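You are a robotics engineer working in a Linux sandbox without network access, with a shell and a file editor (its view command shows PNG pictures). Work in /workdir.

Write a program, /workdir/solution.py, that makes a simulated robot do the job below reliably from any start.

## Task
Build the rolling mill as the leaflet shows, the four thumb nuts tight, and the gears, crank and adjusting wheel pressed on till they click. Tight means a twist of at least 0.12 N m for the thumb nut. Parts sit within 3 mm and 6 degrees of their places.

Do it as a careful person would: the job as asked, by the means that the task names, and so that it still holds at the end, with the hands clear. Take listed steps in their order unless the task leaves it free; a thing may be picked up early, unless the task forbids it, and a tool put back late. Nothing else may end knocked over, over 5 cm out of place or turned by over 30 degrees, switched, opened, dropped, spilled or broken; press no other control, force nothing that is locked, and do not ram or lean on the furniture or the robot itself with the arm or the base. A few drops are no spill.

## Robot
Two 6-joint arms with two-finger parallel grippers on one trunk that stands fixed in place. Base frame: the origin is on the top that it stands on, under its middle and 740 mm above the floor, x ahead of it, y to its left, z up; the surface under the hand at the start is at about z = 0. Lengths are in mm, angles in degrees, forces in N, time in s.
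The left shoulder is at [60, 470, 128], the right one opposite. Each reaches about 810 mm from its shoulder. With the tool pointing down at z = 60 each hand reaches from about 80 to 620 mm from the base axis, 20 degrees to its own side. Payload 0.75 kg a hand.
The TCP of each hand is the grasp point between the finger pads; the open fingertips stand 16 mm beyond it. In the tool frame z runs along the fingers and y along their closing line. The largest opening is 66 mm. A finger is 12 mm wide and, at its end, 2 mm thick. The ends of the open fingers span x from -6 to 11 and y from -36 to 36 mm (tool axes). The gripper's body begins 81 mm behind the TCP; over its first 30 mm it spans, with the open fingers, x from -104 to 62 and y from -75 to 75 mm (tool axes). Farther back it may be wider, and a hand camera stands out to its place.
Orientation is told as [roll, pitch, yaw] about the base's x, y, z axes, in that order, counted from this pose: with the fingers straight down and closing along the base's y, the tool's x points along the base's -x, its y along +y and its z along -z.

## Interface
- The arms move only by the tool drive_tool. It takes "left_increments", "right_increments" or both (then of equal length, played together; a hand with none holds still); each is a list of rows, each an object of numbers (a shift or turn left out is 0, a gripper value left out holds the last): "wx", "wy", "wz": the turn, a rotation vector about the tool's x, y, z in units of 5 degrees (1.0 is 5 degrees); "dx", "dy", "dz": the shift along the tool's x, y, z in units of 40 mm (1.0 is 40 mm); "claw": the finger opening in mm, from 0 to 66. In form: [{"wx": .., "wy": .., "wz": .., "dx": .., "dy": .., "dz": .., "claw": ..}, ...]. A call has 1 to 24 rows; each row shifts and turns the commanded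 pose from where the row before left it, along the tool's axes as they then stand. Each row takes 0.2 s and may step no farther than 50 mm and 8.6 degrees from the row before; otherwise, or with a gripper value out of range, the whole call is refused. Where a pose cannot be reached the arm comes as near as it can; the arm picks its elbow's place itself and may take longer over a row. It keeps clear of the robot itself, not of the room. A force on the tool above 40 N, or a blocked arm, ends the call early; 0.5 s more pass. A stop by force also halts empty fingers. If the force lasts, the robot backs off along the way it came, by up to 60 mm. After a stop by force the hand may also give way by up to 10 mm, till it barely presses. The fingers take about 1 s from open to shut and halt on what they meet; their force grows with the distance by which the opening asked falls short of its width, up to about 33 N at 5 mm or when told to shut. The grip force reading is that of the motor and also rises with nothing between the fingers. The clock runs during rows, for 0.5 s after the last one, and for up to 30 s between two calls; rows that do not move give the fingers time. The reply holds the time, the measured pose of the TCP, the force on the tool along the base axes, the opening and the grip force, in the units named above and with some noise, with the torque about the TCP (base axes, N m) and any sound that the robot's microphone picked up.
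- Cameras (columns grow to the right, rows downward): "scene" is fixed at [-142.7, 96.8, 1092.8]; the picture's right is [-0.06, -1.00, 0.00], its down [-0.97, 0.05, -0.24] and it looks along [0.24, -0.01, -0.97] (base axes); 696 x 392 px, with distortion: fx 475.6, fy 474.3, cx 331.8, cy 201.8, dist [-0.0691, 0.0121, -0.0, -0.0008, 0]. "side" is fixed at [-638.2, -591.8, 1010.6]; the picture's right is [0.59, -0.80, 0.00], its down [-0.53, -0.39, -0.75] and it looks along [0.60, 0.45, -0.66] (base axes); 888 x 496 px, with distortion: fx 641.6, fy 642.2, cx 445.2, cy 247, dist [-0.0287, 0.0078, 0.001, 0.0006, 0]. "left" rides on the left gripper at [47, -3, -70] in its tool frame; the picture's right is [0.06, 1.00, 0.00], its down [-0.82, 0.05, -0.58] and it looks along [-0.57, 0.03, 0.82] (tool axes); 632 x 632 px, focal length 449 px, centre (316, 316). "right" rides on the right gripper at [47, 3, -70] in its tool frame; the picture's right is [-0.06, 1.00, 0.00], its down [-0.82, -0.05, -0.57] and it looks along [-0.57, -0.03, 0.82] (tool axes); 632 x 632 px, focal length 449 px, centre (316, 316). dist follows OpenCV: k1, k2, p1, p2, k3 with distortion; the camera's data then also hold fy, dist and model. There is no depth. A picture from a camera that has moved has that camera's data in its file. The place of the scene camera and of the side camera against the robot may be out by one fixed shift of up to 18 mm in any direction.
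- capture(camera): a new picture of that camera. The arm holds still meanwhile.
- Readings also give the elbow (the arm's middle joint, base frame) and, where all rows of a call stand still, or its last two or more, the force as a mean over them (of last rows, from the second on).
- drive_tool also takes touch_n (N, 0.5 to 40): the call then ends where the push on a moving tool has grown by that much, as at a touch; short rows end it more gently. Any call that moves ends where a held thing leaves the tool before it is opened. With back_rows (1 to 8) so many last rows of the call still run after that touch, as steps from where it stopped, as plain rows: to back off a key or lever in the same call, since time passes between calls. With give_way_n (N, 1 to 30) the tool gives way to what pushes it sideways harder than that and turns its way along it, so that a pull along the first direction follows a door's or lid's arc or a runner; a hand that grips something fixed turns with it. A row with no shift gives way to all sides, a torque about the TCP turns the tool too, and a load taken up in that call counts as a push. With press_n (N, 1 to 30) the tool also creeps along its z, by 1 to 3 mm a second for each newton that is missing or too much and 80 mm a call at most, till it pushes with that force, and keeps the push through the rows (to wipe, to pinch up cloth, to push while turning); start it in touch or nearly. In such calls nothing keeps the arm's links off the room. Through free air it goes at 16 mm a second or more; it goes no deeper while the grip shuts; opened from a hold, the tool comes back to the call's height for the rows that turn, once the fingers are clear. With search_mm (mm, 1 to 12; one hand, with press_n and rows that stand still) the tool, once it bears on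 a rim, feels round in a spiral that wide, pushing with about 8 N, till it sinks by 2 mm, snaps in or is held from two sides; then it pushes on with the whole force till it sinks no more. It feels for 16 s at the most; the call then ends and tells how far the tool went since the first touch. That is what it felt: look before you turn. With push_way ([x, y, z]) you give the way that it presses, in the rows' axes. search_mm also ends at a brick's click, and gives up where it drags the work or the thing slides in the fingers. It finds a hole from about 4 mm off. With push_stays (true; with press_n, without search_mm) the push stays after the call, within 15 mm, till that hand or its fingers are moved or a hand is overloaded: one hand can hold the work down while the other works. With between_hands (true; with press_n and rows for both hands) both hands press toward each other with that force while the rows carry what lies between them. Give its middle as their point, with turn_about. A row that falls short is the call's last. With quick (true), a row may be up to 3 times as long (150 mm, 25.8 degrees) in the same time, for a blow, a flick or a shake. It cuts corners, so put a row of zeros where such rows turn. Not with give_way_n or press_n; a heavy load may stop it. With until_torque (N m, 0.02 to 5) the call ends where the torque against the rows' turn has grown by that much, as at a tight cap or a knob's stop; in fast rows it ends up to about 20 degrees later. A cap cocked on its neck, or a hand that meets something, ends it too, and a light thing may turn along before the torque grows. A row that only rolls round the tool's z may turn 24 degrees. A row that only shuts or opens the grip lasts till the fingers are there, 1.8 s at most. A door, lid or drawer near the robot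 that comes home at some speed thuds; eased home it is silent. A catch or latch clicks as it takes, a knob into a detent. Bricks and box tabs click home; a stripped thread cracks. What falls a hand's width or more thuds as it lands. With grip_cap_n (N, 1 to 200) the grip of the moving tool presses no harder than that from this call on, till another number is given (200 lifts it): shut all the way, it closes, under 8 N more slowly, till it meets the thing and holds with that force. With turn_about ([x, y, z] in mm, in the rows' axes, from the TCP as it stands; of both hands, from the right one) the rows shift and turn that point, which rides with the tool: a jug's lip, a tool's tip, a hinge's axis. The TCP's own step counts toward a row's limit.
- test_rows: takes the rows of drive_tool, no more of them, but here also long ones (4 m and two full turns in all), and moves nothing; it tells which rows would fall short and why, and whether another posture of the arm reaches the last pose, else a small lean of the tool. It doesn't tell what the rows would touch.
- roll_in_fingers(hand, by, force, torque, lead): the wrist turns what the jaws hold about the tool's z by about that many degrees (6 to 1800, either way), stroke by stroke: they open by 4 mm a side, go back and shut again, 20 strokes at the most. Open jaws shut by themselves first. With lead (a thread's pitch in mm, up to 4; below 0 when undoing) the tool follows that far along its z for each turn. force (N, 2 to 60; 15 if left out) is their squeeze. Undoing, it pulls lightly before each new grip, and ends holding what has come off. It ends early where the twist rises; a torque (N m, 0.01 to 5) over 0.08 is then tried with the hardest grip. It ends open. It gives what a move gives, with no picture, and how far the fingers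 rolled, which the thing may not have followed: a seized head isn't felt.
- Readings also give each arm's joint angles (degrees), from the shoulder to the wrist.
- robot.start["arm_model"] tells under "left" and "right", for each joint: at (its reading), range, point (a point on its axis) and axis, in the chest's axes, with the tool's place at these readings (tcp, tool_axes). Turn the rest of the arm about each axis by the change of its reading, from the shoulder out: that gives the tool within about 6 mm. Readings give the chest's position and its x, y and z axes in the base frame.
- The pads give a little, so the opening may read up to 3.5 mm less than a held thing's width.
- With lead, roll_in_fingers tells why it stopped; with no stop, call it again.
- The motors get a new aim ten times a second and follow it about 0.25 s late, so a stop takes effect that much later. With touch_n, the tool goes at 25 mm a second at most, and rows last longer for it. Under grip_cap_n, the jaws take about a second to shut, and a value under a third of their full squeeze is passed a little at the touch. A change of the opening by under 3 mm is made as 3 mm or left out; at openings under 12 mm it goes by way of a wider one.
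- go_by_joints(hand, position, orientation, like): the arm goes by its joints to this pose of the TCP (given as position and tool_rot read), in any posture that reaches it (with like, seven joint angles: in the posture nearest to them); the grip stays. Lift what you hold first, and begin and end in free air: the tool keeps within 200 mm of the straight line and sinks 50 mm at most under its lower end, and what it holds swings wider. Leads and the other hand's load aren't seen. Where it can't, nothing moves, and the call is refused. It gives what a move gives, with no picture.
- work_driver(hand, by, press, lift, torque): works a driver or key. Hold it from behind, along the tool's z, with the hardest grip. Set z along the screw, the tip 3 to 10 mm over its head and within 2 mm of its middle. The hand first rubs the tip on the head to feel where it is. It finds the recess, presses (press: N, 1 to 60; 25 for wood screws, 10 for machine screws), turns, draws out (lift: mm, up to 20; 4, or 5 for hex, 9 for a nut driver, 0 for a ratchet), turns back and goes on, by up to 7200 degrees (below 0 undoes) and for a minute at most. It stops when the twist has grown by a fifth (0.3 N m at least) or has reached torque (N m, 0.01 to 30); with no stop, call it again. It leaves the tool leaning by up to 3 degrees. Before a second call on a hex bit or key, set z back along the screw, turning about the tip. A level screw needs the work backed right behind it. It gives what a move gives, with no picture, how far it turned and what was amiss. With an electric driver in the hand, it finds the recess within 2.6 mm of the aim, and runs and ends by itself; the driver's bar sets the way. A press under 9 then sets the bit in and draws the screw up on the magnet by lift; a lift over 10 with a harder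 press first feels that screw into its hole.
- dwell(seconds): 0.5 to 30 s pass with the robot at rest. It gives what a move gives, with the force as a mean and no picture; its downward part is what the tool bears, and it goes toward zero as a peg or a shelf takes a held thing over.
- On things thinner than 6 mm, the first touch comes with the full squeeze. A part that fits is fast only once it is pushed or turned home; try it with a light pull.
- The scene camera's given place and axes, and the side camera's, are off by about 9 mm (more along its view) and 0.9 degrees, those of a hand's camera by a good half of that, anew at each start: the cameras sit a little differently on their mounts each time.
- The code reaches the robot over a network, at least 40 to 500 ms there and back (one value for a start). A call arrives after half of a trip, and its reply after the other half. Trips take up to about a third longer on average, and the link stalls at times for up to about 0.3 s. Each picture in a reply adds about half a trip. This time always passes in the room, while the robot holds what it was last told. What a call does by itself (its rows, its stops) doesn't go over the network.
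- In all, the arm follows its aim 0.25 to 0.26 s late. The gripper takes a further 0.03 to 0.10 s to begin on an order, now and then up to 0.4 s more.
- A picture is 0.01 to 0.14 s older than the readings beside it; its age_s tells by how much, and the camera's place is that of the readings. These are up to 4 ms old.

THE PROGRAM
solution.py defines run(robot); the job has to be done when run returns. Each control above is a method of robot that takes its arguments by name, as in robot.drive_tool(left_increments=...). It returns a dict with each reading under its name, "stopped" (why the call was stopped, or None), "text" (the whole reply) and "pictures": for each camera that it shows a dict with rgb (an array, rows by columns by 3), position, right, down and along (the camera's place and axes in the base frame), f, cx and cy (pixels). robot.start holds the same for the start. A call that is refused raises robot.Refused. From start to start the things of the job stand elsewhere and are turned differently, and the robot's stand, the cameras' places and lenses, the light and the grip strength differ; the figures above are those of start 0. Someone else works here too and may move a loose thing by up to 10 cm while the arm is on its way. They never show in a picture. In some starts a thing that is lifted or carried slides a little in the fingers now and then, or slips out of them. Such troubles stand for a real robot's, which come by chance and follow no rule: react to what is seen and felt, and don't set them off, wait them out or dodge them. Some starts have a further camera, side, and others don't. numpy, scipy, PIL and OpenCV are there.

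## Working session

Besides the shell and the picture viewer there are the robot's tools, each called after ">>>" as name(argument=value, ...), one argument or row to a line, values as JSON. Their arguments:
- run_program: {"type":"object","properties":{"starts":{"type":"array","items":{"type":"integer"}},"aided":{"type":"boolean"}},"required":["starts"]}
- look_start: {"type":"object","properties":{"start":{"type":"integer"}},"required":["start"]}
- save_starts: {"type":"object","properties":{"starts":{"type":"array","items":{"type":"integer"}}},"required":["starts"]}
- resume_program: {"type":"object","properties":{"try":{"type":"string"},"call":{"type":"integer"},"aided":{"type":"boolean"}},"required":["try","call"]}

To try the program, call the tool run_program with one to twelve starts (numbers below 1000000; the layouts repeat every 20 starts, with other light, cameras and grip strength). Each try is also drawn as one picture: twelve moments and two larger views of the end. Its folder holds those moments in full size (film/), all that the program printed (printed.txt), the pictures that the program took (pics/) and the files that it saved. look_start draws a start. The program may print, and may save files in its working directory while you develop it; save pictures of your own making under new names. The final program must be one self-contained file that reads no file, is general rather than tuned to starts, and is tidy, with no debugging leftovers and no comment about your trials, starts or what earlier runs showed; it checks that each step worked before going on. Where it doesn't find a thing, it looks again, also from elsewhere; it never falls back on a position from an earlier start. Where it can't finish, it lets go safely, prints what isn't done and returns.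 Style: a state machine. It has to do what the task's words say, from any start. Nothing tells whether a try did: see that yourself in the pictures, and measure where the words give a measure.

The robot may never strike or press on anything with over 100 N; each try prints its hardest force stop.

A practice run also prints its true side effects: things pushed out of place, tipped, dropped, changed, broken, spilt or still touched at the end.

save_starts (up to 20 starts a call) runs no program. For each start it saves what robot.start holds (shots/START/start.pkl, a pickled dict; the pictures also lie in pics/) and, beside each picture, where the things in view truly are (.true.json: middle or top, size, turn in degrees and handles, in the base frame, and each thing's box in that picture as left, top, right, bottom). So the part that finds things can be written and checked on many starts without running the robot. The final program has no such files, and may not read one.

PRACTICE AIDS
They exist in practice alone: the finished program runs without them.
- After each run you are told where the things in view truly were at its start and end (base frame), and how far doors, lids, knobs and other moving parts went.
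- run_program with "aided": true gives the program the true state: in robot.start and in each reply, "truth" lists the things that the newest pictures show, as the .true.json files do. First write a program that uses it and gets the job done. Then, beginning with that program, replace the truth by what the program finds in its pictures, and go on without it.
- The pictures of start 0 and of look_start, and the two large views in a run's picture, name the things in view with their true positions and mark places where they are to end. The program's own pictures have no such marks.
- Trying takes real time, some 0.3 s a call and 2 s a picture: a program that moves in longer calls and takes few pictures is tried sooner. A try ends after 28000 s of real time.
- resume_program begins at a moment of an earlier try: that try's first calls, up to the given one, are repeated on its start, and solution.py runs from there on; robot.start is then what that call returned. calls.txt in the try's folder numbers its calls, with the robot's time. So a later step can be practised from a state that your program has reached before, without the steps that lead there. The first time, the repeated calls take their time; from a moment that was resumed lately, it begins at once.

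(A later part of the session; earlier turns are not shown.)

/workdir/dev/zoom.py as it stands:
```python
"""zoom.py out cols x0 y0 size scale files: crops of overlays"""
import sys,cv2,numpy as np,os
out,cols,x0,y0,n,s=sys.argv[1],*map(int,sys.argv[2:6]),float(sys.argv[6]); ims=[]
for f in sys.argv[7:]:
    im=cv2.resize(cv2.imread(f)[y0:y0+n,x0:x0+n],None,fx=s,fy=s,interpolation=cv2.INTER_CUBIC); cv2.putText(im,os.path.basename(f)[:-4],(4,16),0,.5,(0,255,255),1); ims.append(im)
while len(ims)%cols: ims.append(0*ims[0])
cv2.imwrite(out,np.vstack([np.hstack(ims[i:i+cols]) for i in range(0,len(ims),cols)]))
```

```bash
cd /workdir; for s in 44 46 53 55 56 58 42; do echo "#### $s"; grep "SETBACK" runs/028_start$s/log.txt | cut -c1-110 | uniq -f3 | head -14; done; grep -c STRAYED runs/028*/log.txt
```

```text
#### 44
[ 635 2444] SETBACK regrip thumb nut Setback('the left arm was stopped: stopped in row 1 (left hand): the forc
[ 922 4363] SETBACK stroke thumb nut Setback('the thumb nut does not come tight')
#### 46
[ 300  984] SETBACK insert grooved roller Setback('the grooved roller is held up on its way in')
[ 527 1717] SETBACK check thumb nut Setback('the thumb nut is not home')
[ 786 2732] SETBACK stroke thumb nut Setback('the thumb nut does not come tight')
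[ 801 2783] SETBACK grasp thumb nut Setback('the left arm was stopped: stopped in row 3 (left hand): the held 
[ 884 3150] SETBACK align thumb nut Setback('the left arm was stopped: stopped in row 2 (left hand): the force
[ 898 3232] SETBACK insert thumb nut Setback('the thumb nut is held up on its way in')
[ 953 3545] SETBACK align thumb nut Setback('the left arm was stopped: stopped in row 2 (left hand): the force
[ 967 3631] SETBACK insert thumb nut Setback('the thumb nut is held up on its way in')
[1023 3971] SETBACK align thumb nut Setback('the left arm was stopped: stopped in row 2 (left hand): the force
[1037 4057] SETBACK insert thumb nut Setback('the thumb nut is held up on its way in')
#### 53
[ 186  679] SETBACK insert spacer bearing Setback('the spacer bearing is held up on its way in')
[ 710 2724] SETBACK stroke thumb nut Setback('the thumb nut does not come tight')
#### 55
[ 180  681] SETBACK insert spacer bearing Setback('the spacer bearing is held up on its way in')
[ 837 3958] SETBACK check thumb nut Setback('the thumb nut is not home')
[1104 5123] SETBACK stroke thumb nut Setback('the thumb nut does not come tight')
[1120 5176] SETBACK grasp thumb nut Setback('the right arm was stopped: stopped in row 3 (right hand): the hel
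[1142 5245] SETBACK choose thumb nut Setback('there is no thumb nut within reach')
#### 56
[  84  502] SETBACK insert bottom bearing Setback('the bottom bearing is held up on its way in')
[ 639 2288] SETBACK reach thumb nut Setback('the thumb nut is not where it was')
[ 876 3638] SETBACK press gear Setback('the gear does not click')
[ 881 3677] SETBACK check gear Setback('the gear is not home')
[ 894 3760] SETBACK reach gear Setback('the right arm was stopped: stopped in row 2 (right hand): the force on
[ 902 3778] SETBACK reach gear Setback('the gear is not where it was')
[ 927 3897] SETBACK choose gear Setback('there is no gear within reach')
[1016 4336] SETBACK choose gear Setback('there is no gear within reach')
#### 58
[ 899 4357] SETBACK stroke thumb nut Setback('the thumb nut does not come tight')
#### 42
[ 442 1492] SETBACK grasp thumb nut Setback('the right arm was stopped: stopped in row 3 (right hand): the hel
[ 758 3382] SETBACK stroke thumb nut Setback('the thumb nut does not come tight')
runs/028_start42/log.txt:0
runs/028_start44/log.txt:0
runs/028_start45/log.txt:1
runs/028_start46/log.txt:3
runs/028_start47/log.txt:0
runs/028_start50/log.txt:0
runs/028_start51/log.txt:0
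runs/028_start53/log.txt:0
runs/028_start55/log.txt:1
runs/028_start56/log.txt:1
runs/028_start58/log.txt:0
runs/028_start59/log.txt:0
```

```bash
cd /workdir; awk '/^\[ 604/,/^\[ 690/' runs/028_start44/log.txt | grep -v "sight.*\(bearing\|roller\|block\|yoke\)" | cut -c1-190 | sed -n 1,75p
```

```text
[ 604 2070]    sight l thumb nut True 0.58  678 [-0.28  0.98  0.09  0.89  0.39  0.  ] alt 0.58
[ 604 2070]    sight l frame True 0.79  234 [-0.    0.1   0.02  0.01  0.   -0.  ] alt 0.72
[ 604 2070]    sight l thumb nut True 0.81  717 [ 0.11 -0.19  0.72 -0.07 -0.07  0.  ] 
[ 604 2071] == screw thumb nut inhand [-1.89  0.01  1.55 -0.52 -1.72  0.  ] off seat [-0.08 -0.01  7.61  0.9   0.08 -0.17]
[ 605 2085]    bear 1 F [ 0.1 -1.6  6.1] [ 0.23  2.04  7.44  1.02  0.02 -0.22]
[ 606 2106]    roll claw 0 -> 158 T 0.06 w 18.5 F [ 2.5 -1.9  6.7] off [-2.38  0.96  4.02] nut 7.4 t 979.5
[ 607 2112]    roll claw 31 -> -158 T -0.02 w 31.5 F [ 2.1 -5.8  0.5] off [-1.29  0.44 -3.57] nut 7.4 t 983.4
[ 608 2114]    sight l frame True 0.78  448 [-0.35 -0.12  0.05  0.06  0.03 -0.03] 
[ 608 2114]    sight l thumb nut True 0.68  929 [ 0.38  0.14 -0.85  1.17  0.94 -0.  ] alt 0.69
[ 609 2115]    nudge [-1.04  0.58 -1.17]
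[ 610 2132]    roll claw 0 -> 159 T 0.02 w 18.5 F [ 1.9 -5.9  0. ] off [-1.45  1.31 -1.58] nut 6.6 t 989.2
[ 611 2137]    roll claw 31 -> -158 T -0.07 w 30.4 F [ 1.3 -2.9 -0.5] off [ 0.35  0.23 -0.48] nut 6.6 t 993.3
[ 612 2138]    sight l frame True 0.77  427 [ 0.05  0.39  0.26  0.07  0.   -0.03] 
[ 612 2139]    sight l thumb nut True 0.72  924 [-0.11  0.39 -0.89 -0.05  0.15 -0.  ] alt 0.73
[ 613 2161]    roll claw 0 -> 159 T 0.04 w 18.5 F [ 2.  -5.4 -0.4] off [-0.45  0.97 -0.71] nut 5.7 t 998.0
[ 614 2167]    roll claw 31 -> -159 T 0.00 w 30.4 F [ 1.8 -5.  -1.2] off [0.29 0.88 0.8 ] nut 5.7 t 1001.8
[ 615 2169]    sight l frame True 0.76  418 [-0.17 -0.25  0.07  0.05  0.02  0.02] 
[ 615 2169]    sight l thumb nut True 0.69  917 [-0.18 -0.25 -1.32  0.02  0.01  0.  ] alt 0.69
[ 616 2171]    nudge [-0.02  1.2   2.23]
[ 617 2172]    nudge [0.99 0.82 0.12]
[ 618 2196]    roll claw 0 -> 159 T 0.10 w 18.5 F [ 1.9 -3.7  1.9] off [-0.27  1.14 -0.72] nut 4.3 t 1008.3
[ 619 2202]    roll claw 31 -> -158 T -0.05 w 30.4 F [ 2.2 -4.5  0.5] off [ 0.5   0.59 -1.23] nut 4.3 t 1012.2
[ 620 2203]    sight l frame True 0.75  419 [-0.1  -0.09  0.07  0.03  0.    0.01] 
[ 620 2204]    sight l thumb nut True 0.70  924 [-0.02 -0.02 -1.17 -0.08  0.05  0.  ] alt 0.70
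[ 621 2233]    roll claw 0 -> 159 T 0.06 w 18.5 F [ 1.8 -4.1  0.2] off [-0.22  1.25 -1.47] nut 3.2 t 1017.7
[ 622 2238]    roll claw 31 -> -159 T 0.02 w 30.4 F [ 0.5 -5.4  0.6] off [ 0.08  0.39 -1.14] nut 3.2 t 1021.6
[ 623 2240]    sight l frame True 0.78  420 [-0.22 -0.13  0.08  0.03  0.01 -0.01] 
[ 623 2240]    sight l thumb nut True 0.70  923 [-0.15 -0.1  -1.04 -0.02  0.04  0.  ] alt 0.70
[ 625 2312]    roll claw 0 -> 159 T 0.07 w 18.5 F [ 1.9 -5.8  0.4] off [-0.46  1.28 -2.42] nut 2.1 t 1032.9
[ 626 2318]    roll claw 31 -> -159 T -0.06 w 30.4 F [ 1.8 -4.9  0.1] off [ 0.63  0.45 -1.03] nut 2.1 t 1036.8
[ 627 2319]    sight l frame True 0.77  419 [-0.18 -0.19  0.11  0.02  0.01 -0.01] 
[ 627 2319]    sight l thumb nut True 0.71  920 [-0.06 -0.16 -0.98 -0.05 -0.01  0.  ] alt 0.71
[ 629 2399]   <drive_tool> stopped in row 17 (left hand): the torque grew by the amount asked; the commanded pose is now the measured one
[ 629 2399]    roll claw 0 -> 157 T -0.15 w 18.5 F [-1.1  2.2 -0.4] off [ 0.49  1.52 -1.75] nut 1.1 t 1049.4
[ 630 2409]    roll claw 31 -> -159 T -0.33 w 31.5 F [-1.3  8.3  3.3] off [ 7.41 -0.99 -5.03] nut 1.1 t 1053.3
[ 631 2412]    sight l frame True 0.72  307 [-0.22 -0.49  0.16  0.01  0.02  0.01] 
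[ 631 2412]    sight l thumb nut True 0.73  925 [-0.05 -0.27 -0.87 -0.04 -0.13  0.  ] alt 0.74
[ 632 2423]    nudge [ 7.44 -1.02 -5.01]
[ 633 2429]    nudge [ 7.29 -0.95 -5.06]
[ 634 2436]    nudge [ 7.12 -1.1  -5.21]
[ 635 2444]   <drive_tool> stops so far: 1, the hardest at 40 N | stopped in row 1 (left hand): the force on the tool passed its limit at 40 N (the readings are from after the stop); the com
[ 635 2444] SETBACK regrip thumb nut Setback('the left arm was stopped: stopped in row 1 (left hand): the force on the tool passed its limit at 40 N (the readings are from after the stop); t
[ 635 2444] == recover thumb nut 
[ 636 2451]   <drive_tool> stops so far: 1, the hardest at 40 N
[ 636 2451]    grip 41.1 -> 40.9 0.5
[ 637 2455]   <drive_tool> stops so far: 1, the hardest at 40 N
[ 638 2456]   <go_by_joints> stops so far: 1, the hardest at 40 N
[ 639 2458]   <drive_tool> stops so far: 1, the hardest at 40 N
[ 639 2458]    travel l [149.43  64.82 181.48] off [ 0.95  0.46 -1.05 -0.11  0.15 -0.1 ] q [ 76.  10.  85.   3.  89. 124.]
[ 640 2459]   <drive_tool> stops so far: 1, the hardest at 40 N
[ 640 2459]    roll claw 31 -> -159 T -0.09 w 31.1 F [ 0.6 -6.4  1.2] off [-0.73  0.37 27.16] nut 0.2 t 1065.0
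[ 641 2460]    sight l frame True 0.74  518 [0.03 0.34 0.06 0.02 0.01 0.08] 
[ 641 2460]    sight l thumb nut True 0.80  763 [ 0.31 -0.    0.39 -0.13 -0.07 -0.  ] alt 0.80
[ 642 2461]   <drive_tool> stops so far: 1, the hardest at 40 N
[ 642 2461]    nudge [1.35 0.02 9.68]
[ 643 2462]   <drive_tool> stops so far: 1, the hardest at 40 N
[ 643 2462]    nudge [ 1.63 -0.17  4.06]
[ 644 2463]   <drive_tool> stops so far: 1, the hardest at 40 N
[ 644 2463]    nudge [ 1.51 -0.14  2.62]
[ 645 2464]   <drive_tool> stops so far: 1, the hardest at 40 N
[ 645 2464]    nudge [0.55 0.01 2.65]
[ 646 2464]   <drive_tool> stops so far: 1, the hardest at 40 N
[ 646 2464]    nudge [-0.33  0.28  2.13]
[ 646 2464] == tighten thumb nut 
[ 647 2473]   <drive_tool> stops so far: 1, the hardest at 40 N
[ 647 2473]    roll claw 0 -> -157 T 0.40 w 18.5 F [-0.7  2.3  3. ] off [0.04 1.42 1.75] nut 0.5 t 1072.3
[ 648 2482]   <drive_tool> stops so far: 1, the hardest at 40 N
[ 648 2482]    roll claw 0 -> -153 T 0.41 w 19.2 F [-0.6  1.1  2.5] off [0.17 1.4  1.76] nut 0.5 t 1073.8
[ 649 2489]   <drive_tool> stops so far: 1, the hardest at 40 N
[ 649 2489]    roll claw 0 -> -149 T 0.33 w 19.6 F [ 0.8 -1.1  6.6] off [0.11 1.43 1.75] nut 0.5 t 1075.3
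[ 649 2489] == release thumb nut  off seat [0.19 0.28 0.52 0.79 0.99 0.01]
[ 650 2492]   <drive_tool> stops so far: 1, the hardest at 40 N
[ 650 2492]    grip 31 -> 31.5 0.1
[ 651 2493]   <drive_tool> stops so far: 1, the hardest at 40 N
[ 651 2493] == check thumb nut 
```

```bash
cd /workdir; awk '/^\[ 49[0-9]/,/^\[ 54[0-9]/' runs/028_start46/log.txt | grep -v "sight.*\(bearing\|roller\|block\|yoke\)" | cut -c1-190 | sed -n 1,75p
```

```text
[ 490 1506]    travel l [131.58  23.21 199.78] off [-0.9  -1.94  1.62 -0.1  -0.34 -0.3 ] q [ 82.  19.  70.  -2.  90. 155.]
[ 490 1506] == align thumb nut inhand [-0.21 -0.04  0.72  0.09 -0.39 -0.01]
[ 491 1507]    sight l thumb nut True 0.65  636 [ 0.01 -0.1   0.15  0.34  0.42  0.  ] alt 0.65
[ 491 1508]    sight l frame True 0.70  866 [ 0.05 -0.65  0.28 -0.07  0.05 -0.05] alt 0.70
[ 494 1514]    creep l 3 off [ 0.6 -1.   3.3 -0.2 -0.4 -0. ]
[ 495 1516]    sight l thumb nut True 0.63  636 [ 0.01 -0.05  0.1   0.17  0.14  0.  ] alt 0.64
[ 495 1516]    sight l frame True 0.72  834 [ 0.15  0.02  0.13 -0.04 -0.   -0.06] alt 0.72
[ 499 1525]    creep l 4 off [-0.6  0.5 -1.4  0.   0.  -0. ]
[ 499 1525] == insert thumb nut inhand [ 0.08 -0.07  0.52 -0.13 -1.11 -0.01] off seat [-0.63  0.51  8.01  0.01  0.02 -0.04]
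[ 500 1531]      feed lag [-1.2  0.4  1.1  0.   0.2 -0. ] dq [-0.   0.1 -0.  -0.1 -0.3  0. ] F [-2.0, 6.0, 4.3]
[ 501 1536]      feed lag [-0.9 -0.   3.4 -0.   0.1 -0. ] dq [-0.   0.2  0.4 -0.1 -0.6  0. ] F [-1.1, 1.5, 10.3]
[ 502 1542]      feed lag [-0.7  0.1  5.9 -0.1  0.1 -0. ] dq [ 0.   0.3  0.7 -0.1 -1.   0.1] F [-1.8, 2.9, 14.1]
[ 503 1546]    sight l thumb nut True 0.67  628 [-0.33  0.58  0.26  1.13  0.54 -0.  ] alt 0.67
[ 503 1546]    sight l frame True 0.71  837 [-0.05 -0.32  0.14 -0.06  0.02 -0.08] alt 0.71
[ 503 1547] == screw thumb nut inhand [-0.12 -0.06  0.29 -0.03 -2.34 -0.01] off seat [0.11 0.09 7.19 1.07 0.6  0.06]
[ 504 1564]    bear 2 F [-0.9  6.5  7.3] [-0.92  0.73  6.91  1.18  1.03 -0.05]
[ 505 1584]    roll claw 0 -> 159 T 0.06 w 18.5 F [ 0.9 -1.8  9.7] off [ 0.45 -0.04  2.89] nut 6.9 t 871.7
[ 506 1597]    roll claw 31 -> -158 T -0.21 w 30.6 F [ -0.9 -11.9   0.2] off [-6.9  -5.03 -9.22] nut 6.9 t 876.3
[ 507 1601]    sight l frame True 0.69  911 [ 0.35 -0.35  0.12 -0.01  0.02 -0.1 ] 
[ 507 1601]    sight l thumb nut True 0.76  856 [-0.26  0.47 -1.62  0.77  0.71 -0.  ] alt 0.76
[ 508 1611]    nudge [-6.7  -5.28 -7.59]
[ 509 1617]    nudge [-6.3  -5.46 -7.43]
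[ 510 1624]    nudge [-6.04 -5.51 -7.44]
[ 511 1632]    nudge [-5.78 -6.12 -7.57]
[ 512 1640]    nudge [-4.46 -6.97 -7.23]
[ 513 1646]    nudge [-4.1  -7.06 -7.11]
[ 514 1653]    nudge [-3.43 -7.65 -6.8 ]
[ 515 1659]    nudge [-3.18 -7.51 -6.67]
[ 516 1673]   <drive_tool> stopped in row 5 (left hand): the torque grew by the amount asked; the commanded pose is now the measured one
[ 516 1673]    roll claw 0 -> -123 T -0.03 w 15.6 F [ 0.9 -0.8  1.8] off [ 0.18 -9.38 -7.9 ] nut 5.4 t 887.4
[ 517 1679]    nudge [-0.44 -9.39 -6.08]
[ 518 1685]    roll claw 31 -> -160 T -0.13 w 30.9 F [ 1.1 -6.9 -2.4] off [ 4.34 -7.53  3.67] nut 5.4 t 890.5
[ 519 1688]    sight l frame False 0.27  668 [ 0.74  1.88 -0.04  0.16 -0.06 -0.04] 
[ 519 1689]    sight l thumb nut False 0.23  744 [-0.31  0.71 -0.14  0.06 -0.39  0.  ] alt 0.34
[ 519 1689] == release thumb nut  off seat [-0.18  0.34  5.36  0.76  0.7   0.  ]
[ 520 1700]    grip 31 -> 30.8 0.3
[ 521 1705] == check thumb nut 
[ 522 1706]    grip 66 -> 65.7 0.0
[ 523 1708]    sight l frame False 0.33  721 [ 0.24  2.97  0.41  0.21  0.01 -0.  ] 
[ 523 1708]    sight l thumb nut False 0.24  695 [ 0.81  1.42 -0.32 -0.02 -0.09  0.  ] alt 0.30
[ 526 1715]    travel l [121.86  78.43 255.69] off [-0.24  1.03  0.66 -0.28  0.42 -0.29] q [82.  1. 84. -2. 84.  0.]
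[ 527 1716]    sight l frame False 0.20 1205 [-1.46 -2.13 -0.36 -0.05  0.31 -0.16] 
[ 527 1717]    sight l thumb nut True 0.67  395 [-5.3   9.23 -4.52 -3.86 -1.79  0.15] STRAYED (narrow 0.16)
[ 527 1717] SETBACK check thumb nut Setback('the thumb nut is not home')
[ 527 1717] == recover thumb nut 
[ 529 1723]    travel l [131.83  23.35 182.04] off [ 1.14 -1.39  3.05 -0.17 -0.29 -0.41] q [ 82.  20.  73.  -2.  87. 156.]
[ 530 1724]    roll claw 31 -> -160 T -0.07 w 30.6 F [-0.4  2.5  0. ] off [-0.91  0.79 22.67] nut 1.8 t 914.3
[ 531 1725]    sight l frame False 0.33  848 [ 2.37  2.83  0.11  0.26 -0.33 -0.01] 
[ 531 1726]    sight l thumb nut True 0.68  681 [-2.14  1.53  7.04  1.04  0.34 -0.07] alt 0.70
[ 532 1727]    nudge [-2.86  0.85  6.71]
[ 533 1728]    nudge [-1.22  0.04 -1.09]
[ 533 1728] == tighten thumb nut 
[ 534 1733]    roll claw 0 -> -157 T 0.09 w 0.0 F [-0.2 -6.9  0.8] off [-4.46 -3.1  -2.81] nut 8.3 t 919.4
[ 535 1741]    roll claw 0 -> -153 T 0.07 w 0.0 F [-1.2 -9.2  1.7] off [-4.66 -3.55 -2.71] nut 8.3 t 921.0
[ 536 1749]    roll claw 0 -> -149 T 0.05 w 0.0 F [-1.7 -5.6 -2.1] off [-4.73 -4.07 -2.62] nut 8.3 t 922.6
[ 537 1756]    nudge [-1.69 -6.97  7.02]
[ 538 1760]    roll claw 31 -> -159 T -0.09 w 30.9 F [-0.3 -3.  -1.3] off [ 2.26 -3.93  9.18] nut 8.3 t 925.6
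[ 539 1762]    sight l frame False 0.28  833 [-0.63  1.98  0.29  0.38 -0.12 -0.04] 
[ 539 1762]    sight l thumb nut True 0.70  738 [-0.24  0.16 -0.28  0.24 -0.04  0.  ] alt 0.73
[ 540 1763]    nudge [-0.47 -1.7  10.04]
```

```bash
cd /workdir; awk '/^\[ 78[4-9]/,/^\[ 84[0-9]/' runs/028_start55/log.txt | grep -v "sight.*\(bearing\|roller\|block\|yoke\)" | cut -c1-170 | sed -n 1,22p; echo ...; awk '/^\[ 80[5-9]/,/^\[ 84[0-9]/' runs/028_start55/log.txt | grep -v "sight.*\(bearing\|roller\|block\|yoke\)" | cut -c1-170 | sed -n 1,40p
```

```text
[ 784 3346]    sight r thumb nut True 0.72  645 [-0.14 -0.08  0.19 -0.99  0.77  0.  ] alt 0.72
[ 784 3346]    sight r frame True 0.67  487 [ 0.27  0.14 -0.07 -0.06 -0.04 -0.  ] alt 0.70
[ 784 3347] == screw thumb nut inhand [-1.7   0.06  0.63 -0.19 -2.61  0.01] off seat [ 0.21  0.05  8.32 -0.28  0.8   0.01]
[ 785 3366]    bear 2 F [-0.7 -0.7  5.7] [-0.77  0.14  8.08 -0.26  0.83  0.3 ]
[ 786 3389]    roll claw 0 -> 159 T 0.06 w 18.4 F [-1.6  3.5  7.3] off [-2.92  0.36  3.01] nut 8.1 t 1246.5
[ 787 3402]    roll claw 31 -> -158 T -0.03 w 31.5 F [ 0.2  5.7 -0.2] off [-4.26 -2.8  -5.93] nut 8.1 t 1250.4
[ 788 3404]    sight r frame True 0.66  478 [ 0.2   0.02 -0.16 -0.07 -0.01  0.02] 
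[ 788 3405]    sight r thumb nut True 0.78  908 [ 0.24  0.12 -0.98 -1.16 -0.11  0.  ] alt 0.79
[ 789 3416]    nudge [-2.41 -3.48 -4.93]
[ 790 3425]    nudge [-0.91 -2.66 -4.94]
[ 791 3433]    nudge [ 3.1   1.04 -4.81]
[ 792 3434]    nudge [ 4.28  1.66 -3.13]
[ 793 3435]    nudge [2.18 2.39 1.54]
[ 794 3436]    nudge [1.25 0.63 1.63]
[ 795 3463]    roll claw 0 -> 159 T 0.04 w 19.8 F [-1.3 -0.5  4.2] off [0.12 0.68 1.42] nut 7.1 t 1260.0
[ 796 3471]    roll claw 31 -> -158 T -0.05 w 30.8 F [1.5 7.4 1. ] off [-4.42 -0.13 -1.23] nut 7.1 t 1263.8
[ 797 3473]    sight r frame True 0.64  465 [ 0.24 -0.02 -0.15 -0.06 -0.01  0.02] 
[ 797 3473]    sight r thumb nut True 0.79  888 [ 0.16  0.08 -1.04 -0.08 -0.09  0.  ] alt 0.80
[ 798 3474]    nudge [-1.99 -0.61 -0.64]
[ 799 3475]    nudge [-0.11 -0.45 -0.55]
[ 800 3508]    roll claw 0 -> 159 T 0.05 w 18.6 F [ 2.1  8.6 -0.7] off [-1.24  0.72 -1.13] nut 6.1 t 1270.7
[ 801 3516]    roll claw 31 -> -158 T 0.01 w 30.6 F [0.3 2.8 0. ] off [0.9  0.95 0.38] nut 6.1 t 1274.5
...
[ 805 3562]    sight r frame True 0.69  429 [-0.19 -0.26 -0.26 -0.15  0.01  0.02] 
[ 805 3562]    sight r thumb nut True 0.78  905 [-0.21  0.18 -1.72  0.08 -0.04 -0.  ] alt 0.78
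[ 806 3597]    roll claw 0 -> 159 T 0.12 w 18.6 F [1.8 6.9 0.1] off [0.86 0.8  0.99] nut 4.0 t 1289.0
[ 807 3605]    roll claw 31 -> -159 T -0.02 w 30.6 F [ 1.5  3.9 -0.2] off [0.86 1.98 2.47] nut 4.0 t 1292.9
[ 808 3607]    sight r frame True 0.70  433 [ 0.45 -0.11 -0.19 -0.17 -0.05 -0.06] 
[ 808 3607]    sight r thumb nut True 0.78  895 [-0.16 -0.1  -0.58  0.01  0.01 -0.  ] alt 0.78
[ 809 3609]    nudge [0.55 2.14 2.56]
[ 810 3610]    nudge [0.27 1.38 1.44]
[ 811 3640]    roll claw 0 -> 159 T 0.06 w 18.6 F [0.5 8.2 1.5] off [-1.04  0.99 -0.36] nut 3.6 t 1299.9
[ 812 3647]    roll claw 31 -> -159 T -0.03 w 30.6 F [1.2 5.3 1.2] off [ 0.15 -0.64 -1.08] nut 3.6 t 1303.8
[ 813 3649]    sight r frame True 0.69  440 [ 0.07  0.36 -0.15 -0.06 -0.01  0.01] 
[ 813 3649]    sight r thumb nut True 0.79  901 [ 0.08  0.06 -1.79  0.09  0.12  0.  ] alt 0.80
[ 815 3756]   <drive_tool> stopped in row 14 (right hand): the torque grew by the amount asked; the commanded pose is now the measured one
[ 815 3756]    roll claw 0 -> 126 T -0.05 w 18.8 F [0.7 1.4 1.2] off [ 0.05  0.74 -1.75] nut 1.9 t 1316.7
[ 816 3774]    roll claw 31 -> -159 T -0.23 w 30.9 F [ 5.5 13.7 -1.6] off [-8.62 -3.83 -4.76] nut 1.9 t 1320.2
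[ 817 3778]    sight r frame True 0.65  510 [ 0.13 -0.13 -0.25 -0.16 -0.03 -0.04] 
[ 817 3778]    sight r thumb nut True 0.78  838 [-0.1  -0.11 -0.95 -0.15 -0.06 -0.  ] alt 0.78
[ 818 3794]    nudge [-8.52 -3.92 -4.74]
[ 819 3804]    nudge [-7.44 -4.89 -4.84]
[ 820 3814]    nudge [-4.55 -8.37 -4.75]
[ 821 3822]    nudge [-3.95 -8.36 -4.64]
[ 822 3831]    nudge [-3.52 -8.68 -4.72]
[ 823 3840]    nudge [-3.36 -8.41 -4.68]
[ 824 3848]    nudge [-3.04 -8.29 -4.56]
[ 825 3858]    nudge [-2.96 -8.14 -4.55]
[ 825 3858] == tighten thumb nut 
[ 826 3882]    roll claw 0 -> -151 T 0.24 w 17.6 F [21.2 14.9  0.3] off [ 0.41 -5.93 -4.11] nut 1.1 t 1329.7
[ 827 3895]    roll claw 0 -> -146 T 0.07 w 18.0 F [19.9 13.8 -0.3] off [ 0.41 -6.43 -4.22] nut 1.1 t 1331.2
[ 828 3911]    roll claw 0 -> -143 T 0.31 w 18.0 F [20.1  9.1  0.5] off [ 1.01 -6.94 -4.1 ] nut 1.1 t 1332.6
[ 828 3911] == release thumb nut  off seat [-0.12  0.13  1.1  -1.16 -0.4   0.  ]
[ 829 3924]    grip 31 -> 29.5 0.0
[ 830 3936] == check thumb nut 
[ 831 3938]    grip 66 -> 66.0 0.0
[ 832 3939]    sight r frame False 0.15  437 [-0.12  2.36 -0.18  0.18  0.01 -0.05] 
[ 832 3940]    sight r thumb nut False 0.16  620 [-0.21  2.13 -0.74  0.03  0.06  0.06] alt 0.21
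[ 834 3949]    travel r [149.18 -87.69 252.39] off [-0.38 -0.51 -2.4  -0.07 -0.15  0.19] q [78.  1. 85. -3. 84.  2.]
[ 835 3950]    sight r frame False 0.32  895 [ 3.87 -2.97 -0.63 -0.25 -0.37  0.07] 
[ 835 3951]    sight r thumb nut False 0.22  395 [ 1.47 -0.86 -0.52 -0.11 -0.11 -0.06] alt 0.59
[ 836 3955]    travel r [197.45 -77.54 252.39] off [-1.64  0.07  1.16 -0.55 -0.   -0.03] q [ 68.   9.  75.   6.  92. -58.]
[ 837 3957]    sight r frame False 0.21 1009 [ 1.36  1.85 -0.51  0.06 -0.16 -0.39] 
```

```bash
cd /workdir; awk '/^\[ 78[0-9].*choose gear/,/^\[ 90[3-9]/' runs/028_start56/log.txt | grep -v "sight.*\(bearing\|roller\|block\|yoke\|thumb\)" | cut -c1-180 | sed -n 1,130p
```

```text
(no output)
```

```bash
cd /workdir; awk '/== choose gear/{p=1} p' runs/028_start56/log.txt | grep -v "sight.*\(bearing\|roller\|block\|yoke\|thumb\)" | cut -c1-180 | sed -n 1,125p
```

```text
[ 794 3226] == choose gear  off seat [-0.2  -0.41  0.6  -0.86 -0.67  0.  ]
[ 794 3227] == reach gear 
[ 796 3234]    travel r [ 144.4  -207.24   92.12] off [-0.54 -2.22  0.05  0.25  0.57 -0.12] q [ 79.  12. 108. -10.  93. -13.]
[ 797 3236]    sight r gear True 0.67  866 [-0.42  0.23 -1.04 -0.02  0.02 -0.  ] alt 0.67
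[ 799 3239]    creep r 1 off [ 0.3 -0.8 -0.2  0.4  0.1 -0.1]
[ 800 3241]    sight r gear True 0.63 1224 [ 0.08 -0.3  -0.45 -0.03  0.1  -0.  ] alt 0.63
[ 804 3246]    creep r 4 off [ 0.7 -0.4  0.3  0.3  0.1 -0.2]
[ 804 3246] == grasp gear 
[ 805 3249]    grip 0 -> 31.4 30.6
[ 807 3254]    sight r gear True 0.59 1401 [-0.79 -0.46 -0.42 -0.08  0.29 -0.01] alt 0.59
[ 807 3254] == carry gear inhand [-0.88  0.02 -0.17  0.05 -0.29  0.05]
[ 808 3263]    travel r [ 234.95 -114.29   80.43] off [-4.51 -7.   -1.94  1.86 -0.83  0.82] q [  40.   11.  125.   75.   56. -125.]
[ 808 3263] == align gear inhand [-0.88  0.02 -0.17  0.05 -0.29  0.05]
[ 809 3265]    sight r gear True 0.57 1397 [ 0.09  0.03 -0.04 -0.04 -0.37  0.01] alt 0.57
[ 809 3266]    sight r frame True 0.67 1068 [-2.42 -1.49  0.31 -0.12  0.24  0.24] alt 0.65
[ 812 3273]    creep r 3 off [-1.1  0.7 -0.3  0.5  0.5  0.2]
[ 813 3275]    sight r gear True 0.56 1392 [ 0.05 -0.01  0.01  0.02 -0.26  0.  ] alt 0.56
[ 813 3275]    sight r frame True 0.63 1105 [-0.42 -0.08  0.23 -0.02  0.15  0.  ] alt 0.62
[ 817 3285]    creep r 4 off [-0.4  0.4  0.2 -0.2 -0.1  0.2]
[ 817 3285] == insert gear inhand [-0.91 -0.04 -0.31 -0.18  0.27 -0.14] off seat [-0.38  0.44 31.95 -0.2  -0.08  0.16]
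[ 818 3289]      feed lag [-0.9  0.6 -0.   0.1  0.2  0.2] dq [ 0.   0.  -0.  -0.3  0.1  0.3] F [-1.2, -3.8, 0.9]
[ 819 3301]      feed lag [-0.4  0.7  2.   0.2  0.1  0.1] dq [ 0.3  0.1 -0.2 -0.  -0.1  0.2] F [-2.6, -7.0, 1.0]
[ 820 3313]      feed lag [-0.1  0.7  5.4  0.4  0.1 -0.2] dq [ 0.8  0.3 -0.4  0.4 -0.3 -0.1] F [-3.2, -12.5, 4.1]
[ 821 3326]      feed lag [ 0.2 -0.2  0.3  0.2  0.1 -0. ] dq [-0.   0.1 -0.2 -0.3  0.2  0.1] F [-2.5, -3.6, -0.4]
[ 822 3336]      feed lag [ 0.2 -0.4  0.   0.2  0.1 -0. ] dq [-0.1  0.1 -0.3 -0.3  0.2  0.1] F [-3.1, -4.4, 0.7]
[ 823 3344]      feed lag [-0.1  0.   1.4  0.2  0.2 -0.1] dq [ 0.2  0.2 -0.3 -0.1  0.   0.1] F [-2.2, -6.5, 1.6]
[ 824 3348]    sight r gear True 0.56 1201 [ 0.05  0.03 -0.2  -0.06  0.32 -0.  ] alt 0.56
[ 824 3348]    sight r frame True 0.72  721 [-0.36 -0.22  0.28 -0.02 -0.06  0.09] alt 0.72
[ 824 3349] == shift_grip gear inhand [-0.84 -0.   -0.24 -0.09 -0.05 -0.07]
[ 825 3382]    bear 0 F [-3.5 -5.8  2.1] [ 0.46  0.18 -0.12  0.22  0.55 -0.08]
[ 826 3391]    grip 40 -> 40.3 0.0
[ 828 3400]    grip 23.6 -> 23.2 0.2
[ 829 3409]      feed lag [ 3.6 -1.7  2.2 -0.3 -1.2  0.3] dq [-0.   0.2 -0.2  1.4  0.1 -0.3] F [0.0, -0.9, -1.9]
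[ 830 3417]      feed lag [ 0.7  0.2  2.5  0.3 -0.8  0.5] dq [ 0.   0.4 -0.1  1.   0.5 -0.3] F [-0.2, -3.2, -0.7]
[ 831 3426]      feed lag [ 0.8  1.2  4.7  0.6 -0.7  0.5] dq [ 0.4  0.5 -0.4  0.9  0.5 -0.2] F [-2.1, -8.1, 1.9]
[ 831 3426] == press gear inhand [-4.6   0.01  5.31 -0.09 -0.05 -0.07] off seat [ 0.76  1.16  1.04  0.58 -0.66  0.47]
[ 832 3441]    bear 3 F [  2.3 -10.   -0.2] [-0.81  0.44  0.45  0.29 -0.11  0.11]
[ 833 3457]   <drive_tool> heard: snap
[ 833 3457]    bear 6 F [  3.9 -16.7  -0.1] [-2.14 -0.1  -0.69  0.12  0.49 -0.03]
[ 833 3457] == release gear inhand [-4.6   0.01  5.31 -0.09 -0.05 -0.07] off seat [-2.14 -0.1  -0.69  0.12  0.49 -0.03]
[ 834 3471]    bear 0 F [-1.  -3.1 -1.1] [-1.28  0.24 -0.36  0.27  0.23 -0.04]
[ 835 3478]    grip 42 -> 42.3 0.1
[ 836 3480] == check gear 
[ 837 3482]    grip 66 -> 66.1 0.0
[ 838 3484]    sight r frame True 0.61 1191 [-0.48 -0.2  -0.59 -0.01  0.11 -0.05] 
[ 838 3484]    sight r gear True 0.56  882 [ 0.3   0.25 -1.95  0.42 -0.32  0.  ] alt 0.57
[ 838 3484] == choose gear  off seat [ 0.21  0.17 -1.84  0.39 -0.3   0.  ]
[ 838 3485] == reach gear 
[ 839 3492]    travel r [ 135.72 -149.39   93.61] off [ 5.19 -2.12  0.76  0.3   1.34 -0.17] q [ 88.   5. 113. -21.  71. -58.]
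[ 840 3494]    sight r gear True 0.73  875 [-1.33  0.26 -0.43 -0.    0.04 -0.  ] alt 0.73
[ 842 3498]    creep r 1 off [-0.8 -1.2 -1.   0.3 -0.1 -0.4]
[ 843 3499]    sight r gear True 0.67 1228 [ 0.26 -0.15 -0.67  0.01  0.01 -0.  ] alt 0.67
[ 847 3506]    creep r 4 off [-0.   0.2 -0.2 -0.1 -0.   0.1]
[ 847 3506] == grasp gear 
[ 848 3509]    grip 0 -> 31.4 31.3
[ 850 3514]    sight r gear True 0.61 1378 [-0.07 -0.44  0.16 -0.93  0.42 -0.02] alt 0.61
[ 850 3514] == carry gear inhand [-0.05  0.05 -0.32  0.39 -0.93  0.16]
[ 851 3525]    travel r [228.46 -99.53 110.5 ] off [-6.21 -7.86 -2.52  2.06 -1.45  0.37] q [  39.   12.  126.   87.   66. -134.]
[ 851 3525] == align gear inhand [-0.05  0.05 -0.32  0.39 -0.93  0.16]
[ 852 3526]    sight r gear True 0.60 1379 [ 0.04  0.11 -0.14  0.76 -0.14  0.  ] alt 0.60
[ 852 3527]    sight r frame True 0.58  187 [-1.03 -1.53  1.68 -0.14  0.09  0.09] alt 0.64
[ 852 3527]    sight r gear True 0.59  991 [ 1.21  1.27 -0.77 -0.39  0.09  0.01] 
[ 855 3535]    creep r 3 off [-0.1 -0.3 -0.2 -0.1  0.4 -0.2]
[ 856 3538]    sight r gear True 0.58 1384 [-0.04 -0.04 -0.05 -0.03  0.11 -0.  ] alt 0.58
[ 856 3538]    sight r frame True 0.66  183 [-0.42  0.04 -0.33  0.03 -0.    0.01] alt 0.71
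[ 856 3538]    sight r gear True 0.61 1204 [ 0.06 -0.01  0.    0.15 -0.12  0.  ] 
[ 860 3548]    creep r 4 off [-0.4 -0.8 -0.9 -0.3  0.1 -0. ]
[ 860 3548] == insert gear inhand [-0.23  0.04 -0.29  0.37 -0.2   0.15] off seat [-0.36 -0.82 13.96 -0.28  0.1  -0.01]
[ 861 3550]      feed lag [ 0.3  0.7  0.1 -0.1  0.2 -0. ] dq [-0.  -0.  -0.2 -0.4  0.1  0.3] F [-1.5, -5.3, 3.1]
[ 862 3560]      feed lag [-0.1  0.8  1.2  0.   0.2  0.1] dq [ 0.1  0.  -0.3 -0.1  0.1  0.3] F [-2.0, -7.7, 2.5]
[ 863 3570]      feed lag [-0.4  0.9  5.8  0.1  0.3  0.2] dq [ 0.9  0.3 -0.6  0.4 -0.3  0.5] F [-2.1, -14.1, 4.2]
[ 864 3578]      feed lag [-0.3  1.7  8.3  0.4  0.2  0.3] dq [ 1.2  0.4 -0.8  0.7 -0.3  0.7] F [-3.6, -18.6, 4.3]
[ 865 3581]    sight r gear True 0.54 1369 [-0.11  0.69  0.51 -0.67  0.29 -0.  ] alt 0.58
[ 865 3581]    sight r gear True 0.57 1232 [-0.11  0.07 -0.16 -0.01  0.03  0.  ] 
[ 865 3581] == shift_grip gear inhand [ 0.59  0.04 -0.46  0.64 -0.83  0.25]
[ 866 3600]    bear 0 F [-3.2 -6.4  3.1] [-0.02  2.29  9.58 -0.33  0.41  0.37]
[ 867 3609]    grip 40 -> 40.3 0.1
[ 869 3612]    grip 23.6 -> 23.2 0.1
[ 870 3613]      feed lag [ 4.1  1.4  0.9  0.7 -1.   0.7] dq [-0.1  0.3 -0.3  1.   0.1  0.4] F [0.9, -0.7, -2.7]
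[ 871 3614]      feed lag [ 2.5  0.2  1.1  0.6 -0.6  0.7] dq [-0.   0.5 -0.2  0.8  0.2  0.3] F [-0.8, -1.6, -0.2]
[ 872 3615]      feed lag [ 0.8 -2.3  0.2 -0.  -0.1  0.7] dq [-0.   0.6 -0.3 -0.1  0.2  0.5] F [-2.9, -3.0, 1.8]
[ 873 3616]      feed lag [ 0.4 -1.   0.5 -0.1 -0.   0.5] dq [ 0.1  0.2 -0.3 -0.2 -0.   0.6] F [-3.0, -3.9, 0.6]
[ 874 3618]      feed lag [ 1.  -0.7  0.3 -0.1 -0.   0.5] dq [-0.   0.3 -0.4 -0.3  0.   0.7] F [-2.7, -3.6, 0.8]
[ 874 3618] == press gear inhand [-1.79 -0.04  5.8   0.64 -0.83  0.25] off seat [ 1.03 -0.68 -1.36 -0.13 -0.01  0.46]
[ 875 3623]    bear 3 F [-0.8 -3.   1.2] [ 4.62 -2.16 -8.18 -0.45 -0.35  0.13]
[ 876 3638]    bear 0 F [-1.5 -4.5  1.1] [ 3.74 -1.82 -8.66 -0.34 -0.16  0.19]
[ 876 3638] SETBACK press gear Setback('the gear does not click')
[ 876 3638] == recover gear inhand [-1.79 -0.04  5.8   0.64 -0.83  0.25]
[ 876 3638] == release gear inhand [-1.79 -0.04  5.8   0.64 -0.83  0.25] off seat [ 3.74 -1.82 -8.66 -0.34 -0.16  0.19]
[ 877 3655]    bear 0 F [-2.1 -4.2  1.4] [ 3.6  -1.82 -8.7  -0.34 -0.17  0.22]
[ 878 3668]    grip 42 -> 42.3 0.1
[ 879 3673] == check gear 
[ 880 3675]    grip 66 -> 66.1 0.0
[ 881 3676]    sight r frame True 0.72  231 [-0.62 -0.14 -0.15 -0.04  0.02  0.03] 
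[ 881 3677]    sight r gear True 0.65  190 [  2.31  -1.23 -13.8   -0.28  -0.58   0.01] STRAYED (narrow 0.26)
[ 881 3677] SETBACK check gear Setback('the gear is not home')
[ 881 3677] == recover gear 
[ 882 3679] == search gear 
[ 882 3679] == choose gear  off seat [  2.1   -1.13 -22.39  -0.28  -0.59   0.  ]
[ 882 3679] == reach gear 
[ 886 3715]    travel r [ 228.69 -106.66  109.46] off [-2.29 -3.44 -0.08  1.   -0.83  0.27] q [ 37.  15. 130. -85. -71.  22.]
[ 887 3717]    sight r gear True 0.73  169 [ 0.99  0.84 -0.08  0.09 -0.73 -0.04] alt 0.74
[ 889 3721]    creep r 1 off [-0.5 -0.3  0.3 -0.1  0.1  0.1]
[ 890 3723]    sight r gear True 0.71  180 [ 0.15 -0.5   0.33 -0.33 -0.23 -0.  ] alt 0.76
[ 894 3760]   <drive_tool> stops so far: 1, the hardest at 42 N | stopped in row 2 (right hand): the force on the tool passed its limit at 42 N (the readings are from after the sto
[ 894 3760] SETBACK reach gear Setback('the right arm was stopped: stopped in row 2 (right hand): the force on the tool passed its limit at 42 N (the readings are from after the st
[ 894 3760] == recover gear 
[ 895 3763]   <drive_tool> stops so far: 1, the hardest at 42 N
[ 895 3763]    grip 55.9 -> 56.0 0.0
[ 896 3765]   <drive_tool> stops so far: 1, the hardest at 42 N
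[ 896 3765] == search gear 
[ 896 3765] == choose gear 
[ 896 3766] == reach gear 
[ 897 3769]   <go_by_joints> stops so far: 1, the hardest at 42 N
[ 898 3770]   <drive_tool> stops so far: 1, the hardest at 42 N
[ 898 3770]    travel r [ 229.19 -106.67  108.61] off [-3.39 -0.69  0.73 -0.09 -0.65 -0.77] q [ 37.  15. 130. -87. -72.  22.]
[ 899 3772]    sight r gear True 0.76  136 [ 0.43  0.13 -0.13  0.05 -0.04  0.  ] alt 0.74
[ 900 3774]   <drive_tool> stops so far: 1, the hardest at 42 N
[ 901 3776]   <drive_tool> stops so far: 1, the hardest at 42 N
[ 901 3776]    creep r 1 off [ 1.6  2.2 -0.6 -0.9  0.4 -0.1]
[ 902 3778] SETBACK reach gear Setback('the gear is not where it was')
[ 902 3778] == recover gear 
[ 903 3780]   <drive_tool> stops so far: 1, the hardest at 42 N
[ 903 3780]    grip 55.9 -> 56.0 0.0
[ 904 3781]   <drive_tool> stops so far: 1, the hardest at 42 N
```

```bash
cd /workdir; ls runs/028_start56/v08[2-8]*; python3 dev/zoom.py /tmp/g/z.png 3 250 380 460 1.4 runs/028_start56/v0813.jpg runs/028_start56/v0824.jpg runs/028_start56/v0838.jpg runs/028_start56/v0852.jpg runs/028_start56/v0856.jpg runs/028_start56/v0865.jpg; awk '/^\[ 85[2-9]|^\[ 865/' runs/028_start56/log.txt | grep sight | cut -c1-130
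```

```text
runs/028_start56/v0824.jpg
runs/028_start56/v0838.jpg
runs/028_start56/v0840.jpg
runs/028_start56/v0843.jpg
runs/028_start56/v0850.jpg
runs/028_start56/v0852.jpg
runs/028_start56/v0856.jpg
runs/028_start56/v0865.jpg
runs/028_start56/v0881.jpg
runs/028_start56/v0887.jpg
[ 852 3526]    sight r gear True 0.60 1379 [ 0.04  0.11 -0.14  0.76 -0.14  0.  ] alt 0.60
[ 852 3527]    sight r frame True 0.58  187 [-1.03 -1.53  1.68 -0.14  0.09  0.09] alt 0.64
[ 852 3527]    sight r gear True 0.59  991 [ 1.21  1.27 -0.77 -0.39  0.09  0.01] 
[ 852 3527]    sight r thumb nut True 0.68  135 [ 0.03  0.5  -0.45 -0.05  0.02 -0.02] 
[ 852 3527]    sight r plain roller True 0.63  181 [-0.24 -0.01  0.11 -0.   -0.   -0.02] 
[ 852 3527]    sight r spacer bearing True 0.72  386 [-0.63  0.05 -0.16 -0.11 -0.04  0.04] 
[ 852 3527]    sight r bottom bearing True 0.77  326 [-0.41  0.05 -0.25 -0.19  0.    0.04] 
[ 856 3538]    sight r gear True 0.58 1384 [-0.04 -0.04 -0.05 -0.03  0.11 -0.  ] alt 0.58
[ 856 3538]    sight r frame True 0.66  183 [-0.42  0.04 -0.33  0.03 -0.    0.01] alt 0.71
[ 856 3538]    sight r gear True 0.61 1204 [ 0.06 -0.01  0.    0.15 -0.12  0.  ] 
[ 856 3538]    sight r thumb nut True 0.77  149 [ 0.25 -0.13 -0.43  0.07  0.12 -0.  ] 
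[ 856 3538]    sight r plain roller True 0.59  180 [-0.34 -0.08  0.57 -0.   -0.08 -0.01] 
[ 856 3538]    sight r yoke True 0.79  231 [-0.1  -0.77 -0.2   0.09 -0.01  0.07] 
[ 856 3538]    sight r spacer bearing True 0.83  245 [-0.42  0.01  0.08 -0.05  0.    0.01] 
[ 856 3538]    sight r bottom bearing True 0.79  336 [-0.18  0.12  0.06 -0.08 -0.    0.01] 
[ 856 3538]    sight r thumb nut True 0.78  134 [ 0.27  0.16 -0.34  0.    0.05 -0.01] 
[ 865 3581]    sight r gear True 0.54 1369 [-0.11  0.69  0.51 -0.67  0.29 -0.  ] alt 0.58
[ 865 3581]    sight r gear True 0.57 1232 [-0.11  0.07 -0.16 -0.01  0.03  0.  ] 
[ 865 3581]    sight r thumb nut True 0.76  156 [ 0.3  -0.29 -0.49  0.11  0.1  -0.  ] 
[ 865 3581]    sight r plain roller True 0.65  193 [-0.6   0.06  0.83 -0.   -0.11  0.02] 
[ 865 3581]    sight r yoke True 0.80  273 [-0.19 -0.28 -0.25  0.03 -0.    0.02] 
[ 865 3581]    sight r spacer bearing True 0.84  228 [-0.25 -0.42 -0.16  0.01  0.02 -0.02] 
[ 865 3581]    sight r bottom bearing True 0.79  268 [-0.13  0.14 -0.07 -0.1  -0.04  0.04] 
[ 865 3581]    sight r pressure block True 0.86  140 [-0.01 -0.   -0.04 -0.01 -0.    0.  ] 
[ 865 3581]    sight r thumb nut True 0.81  148 [ 0.24  0.4  -0.33 -0.01  0.01 -0.02] 
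```

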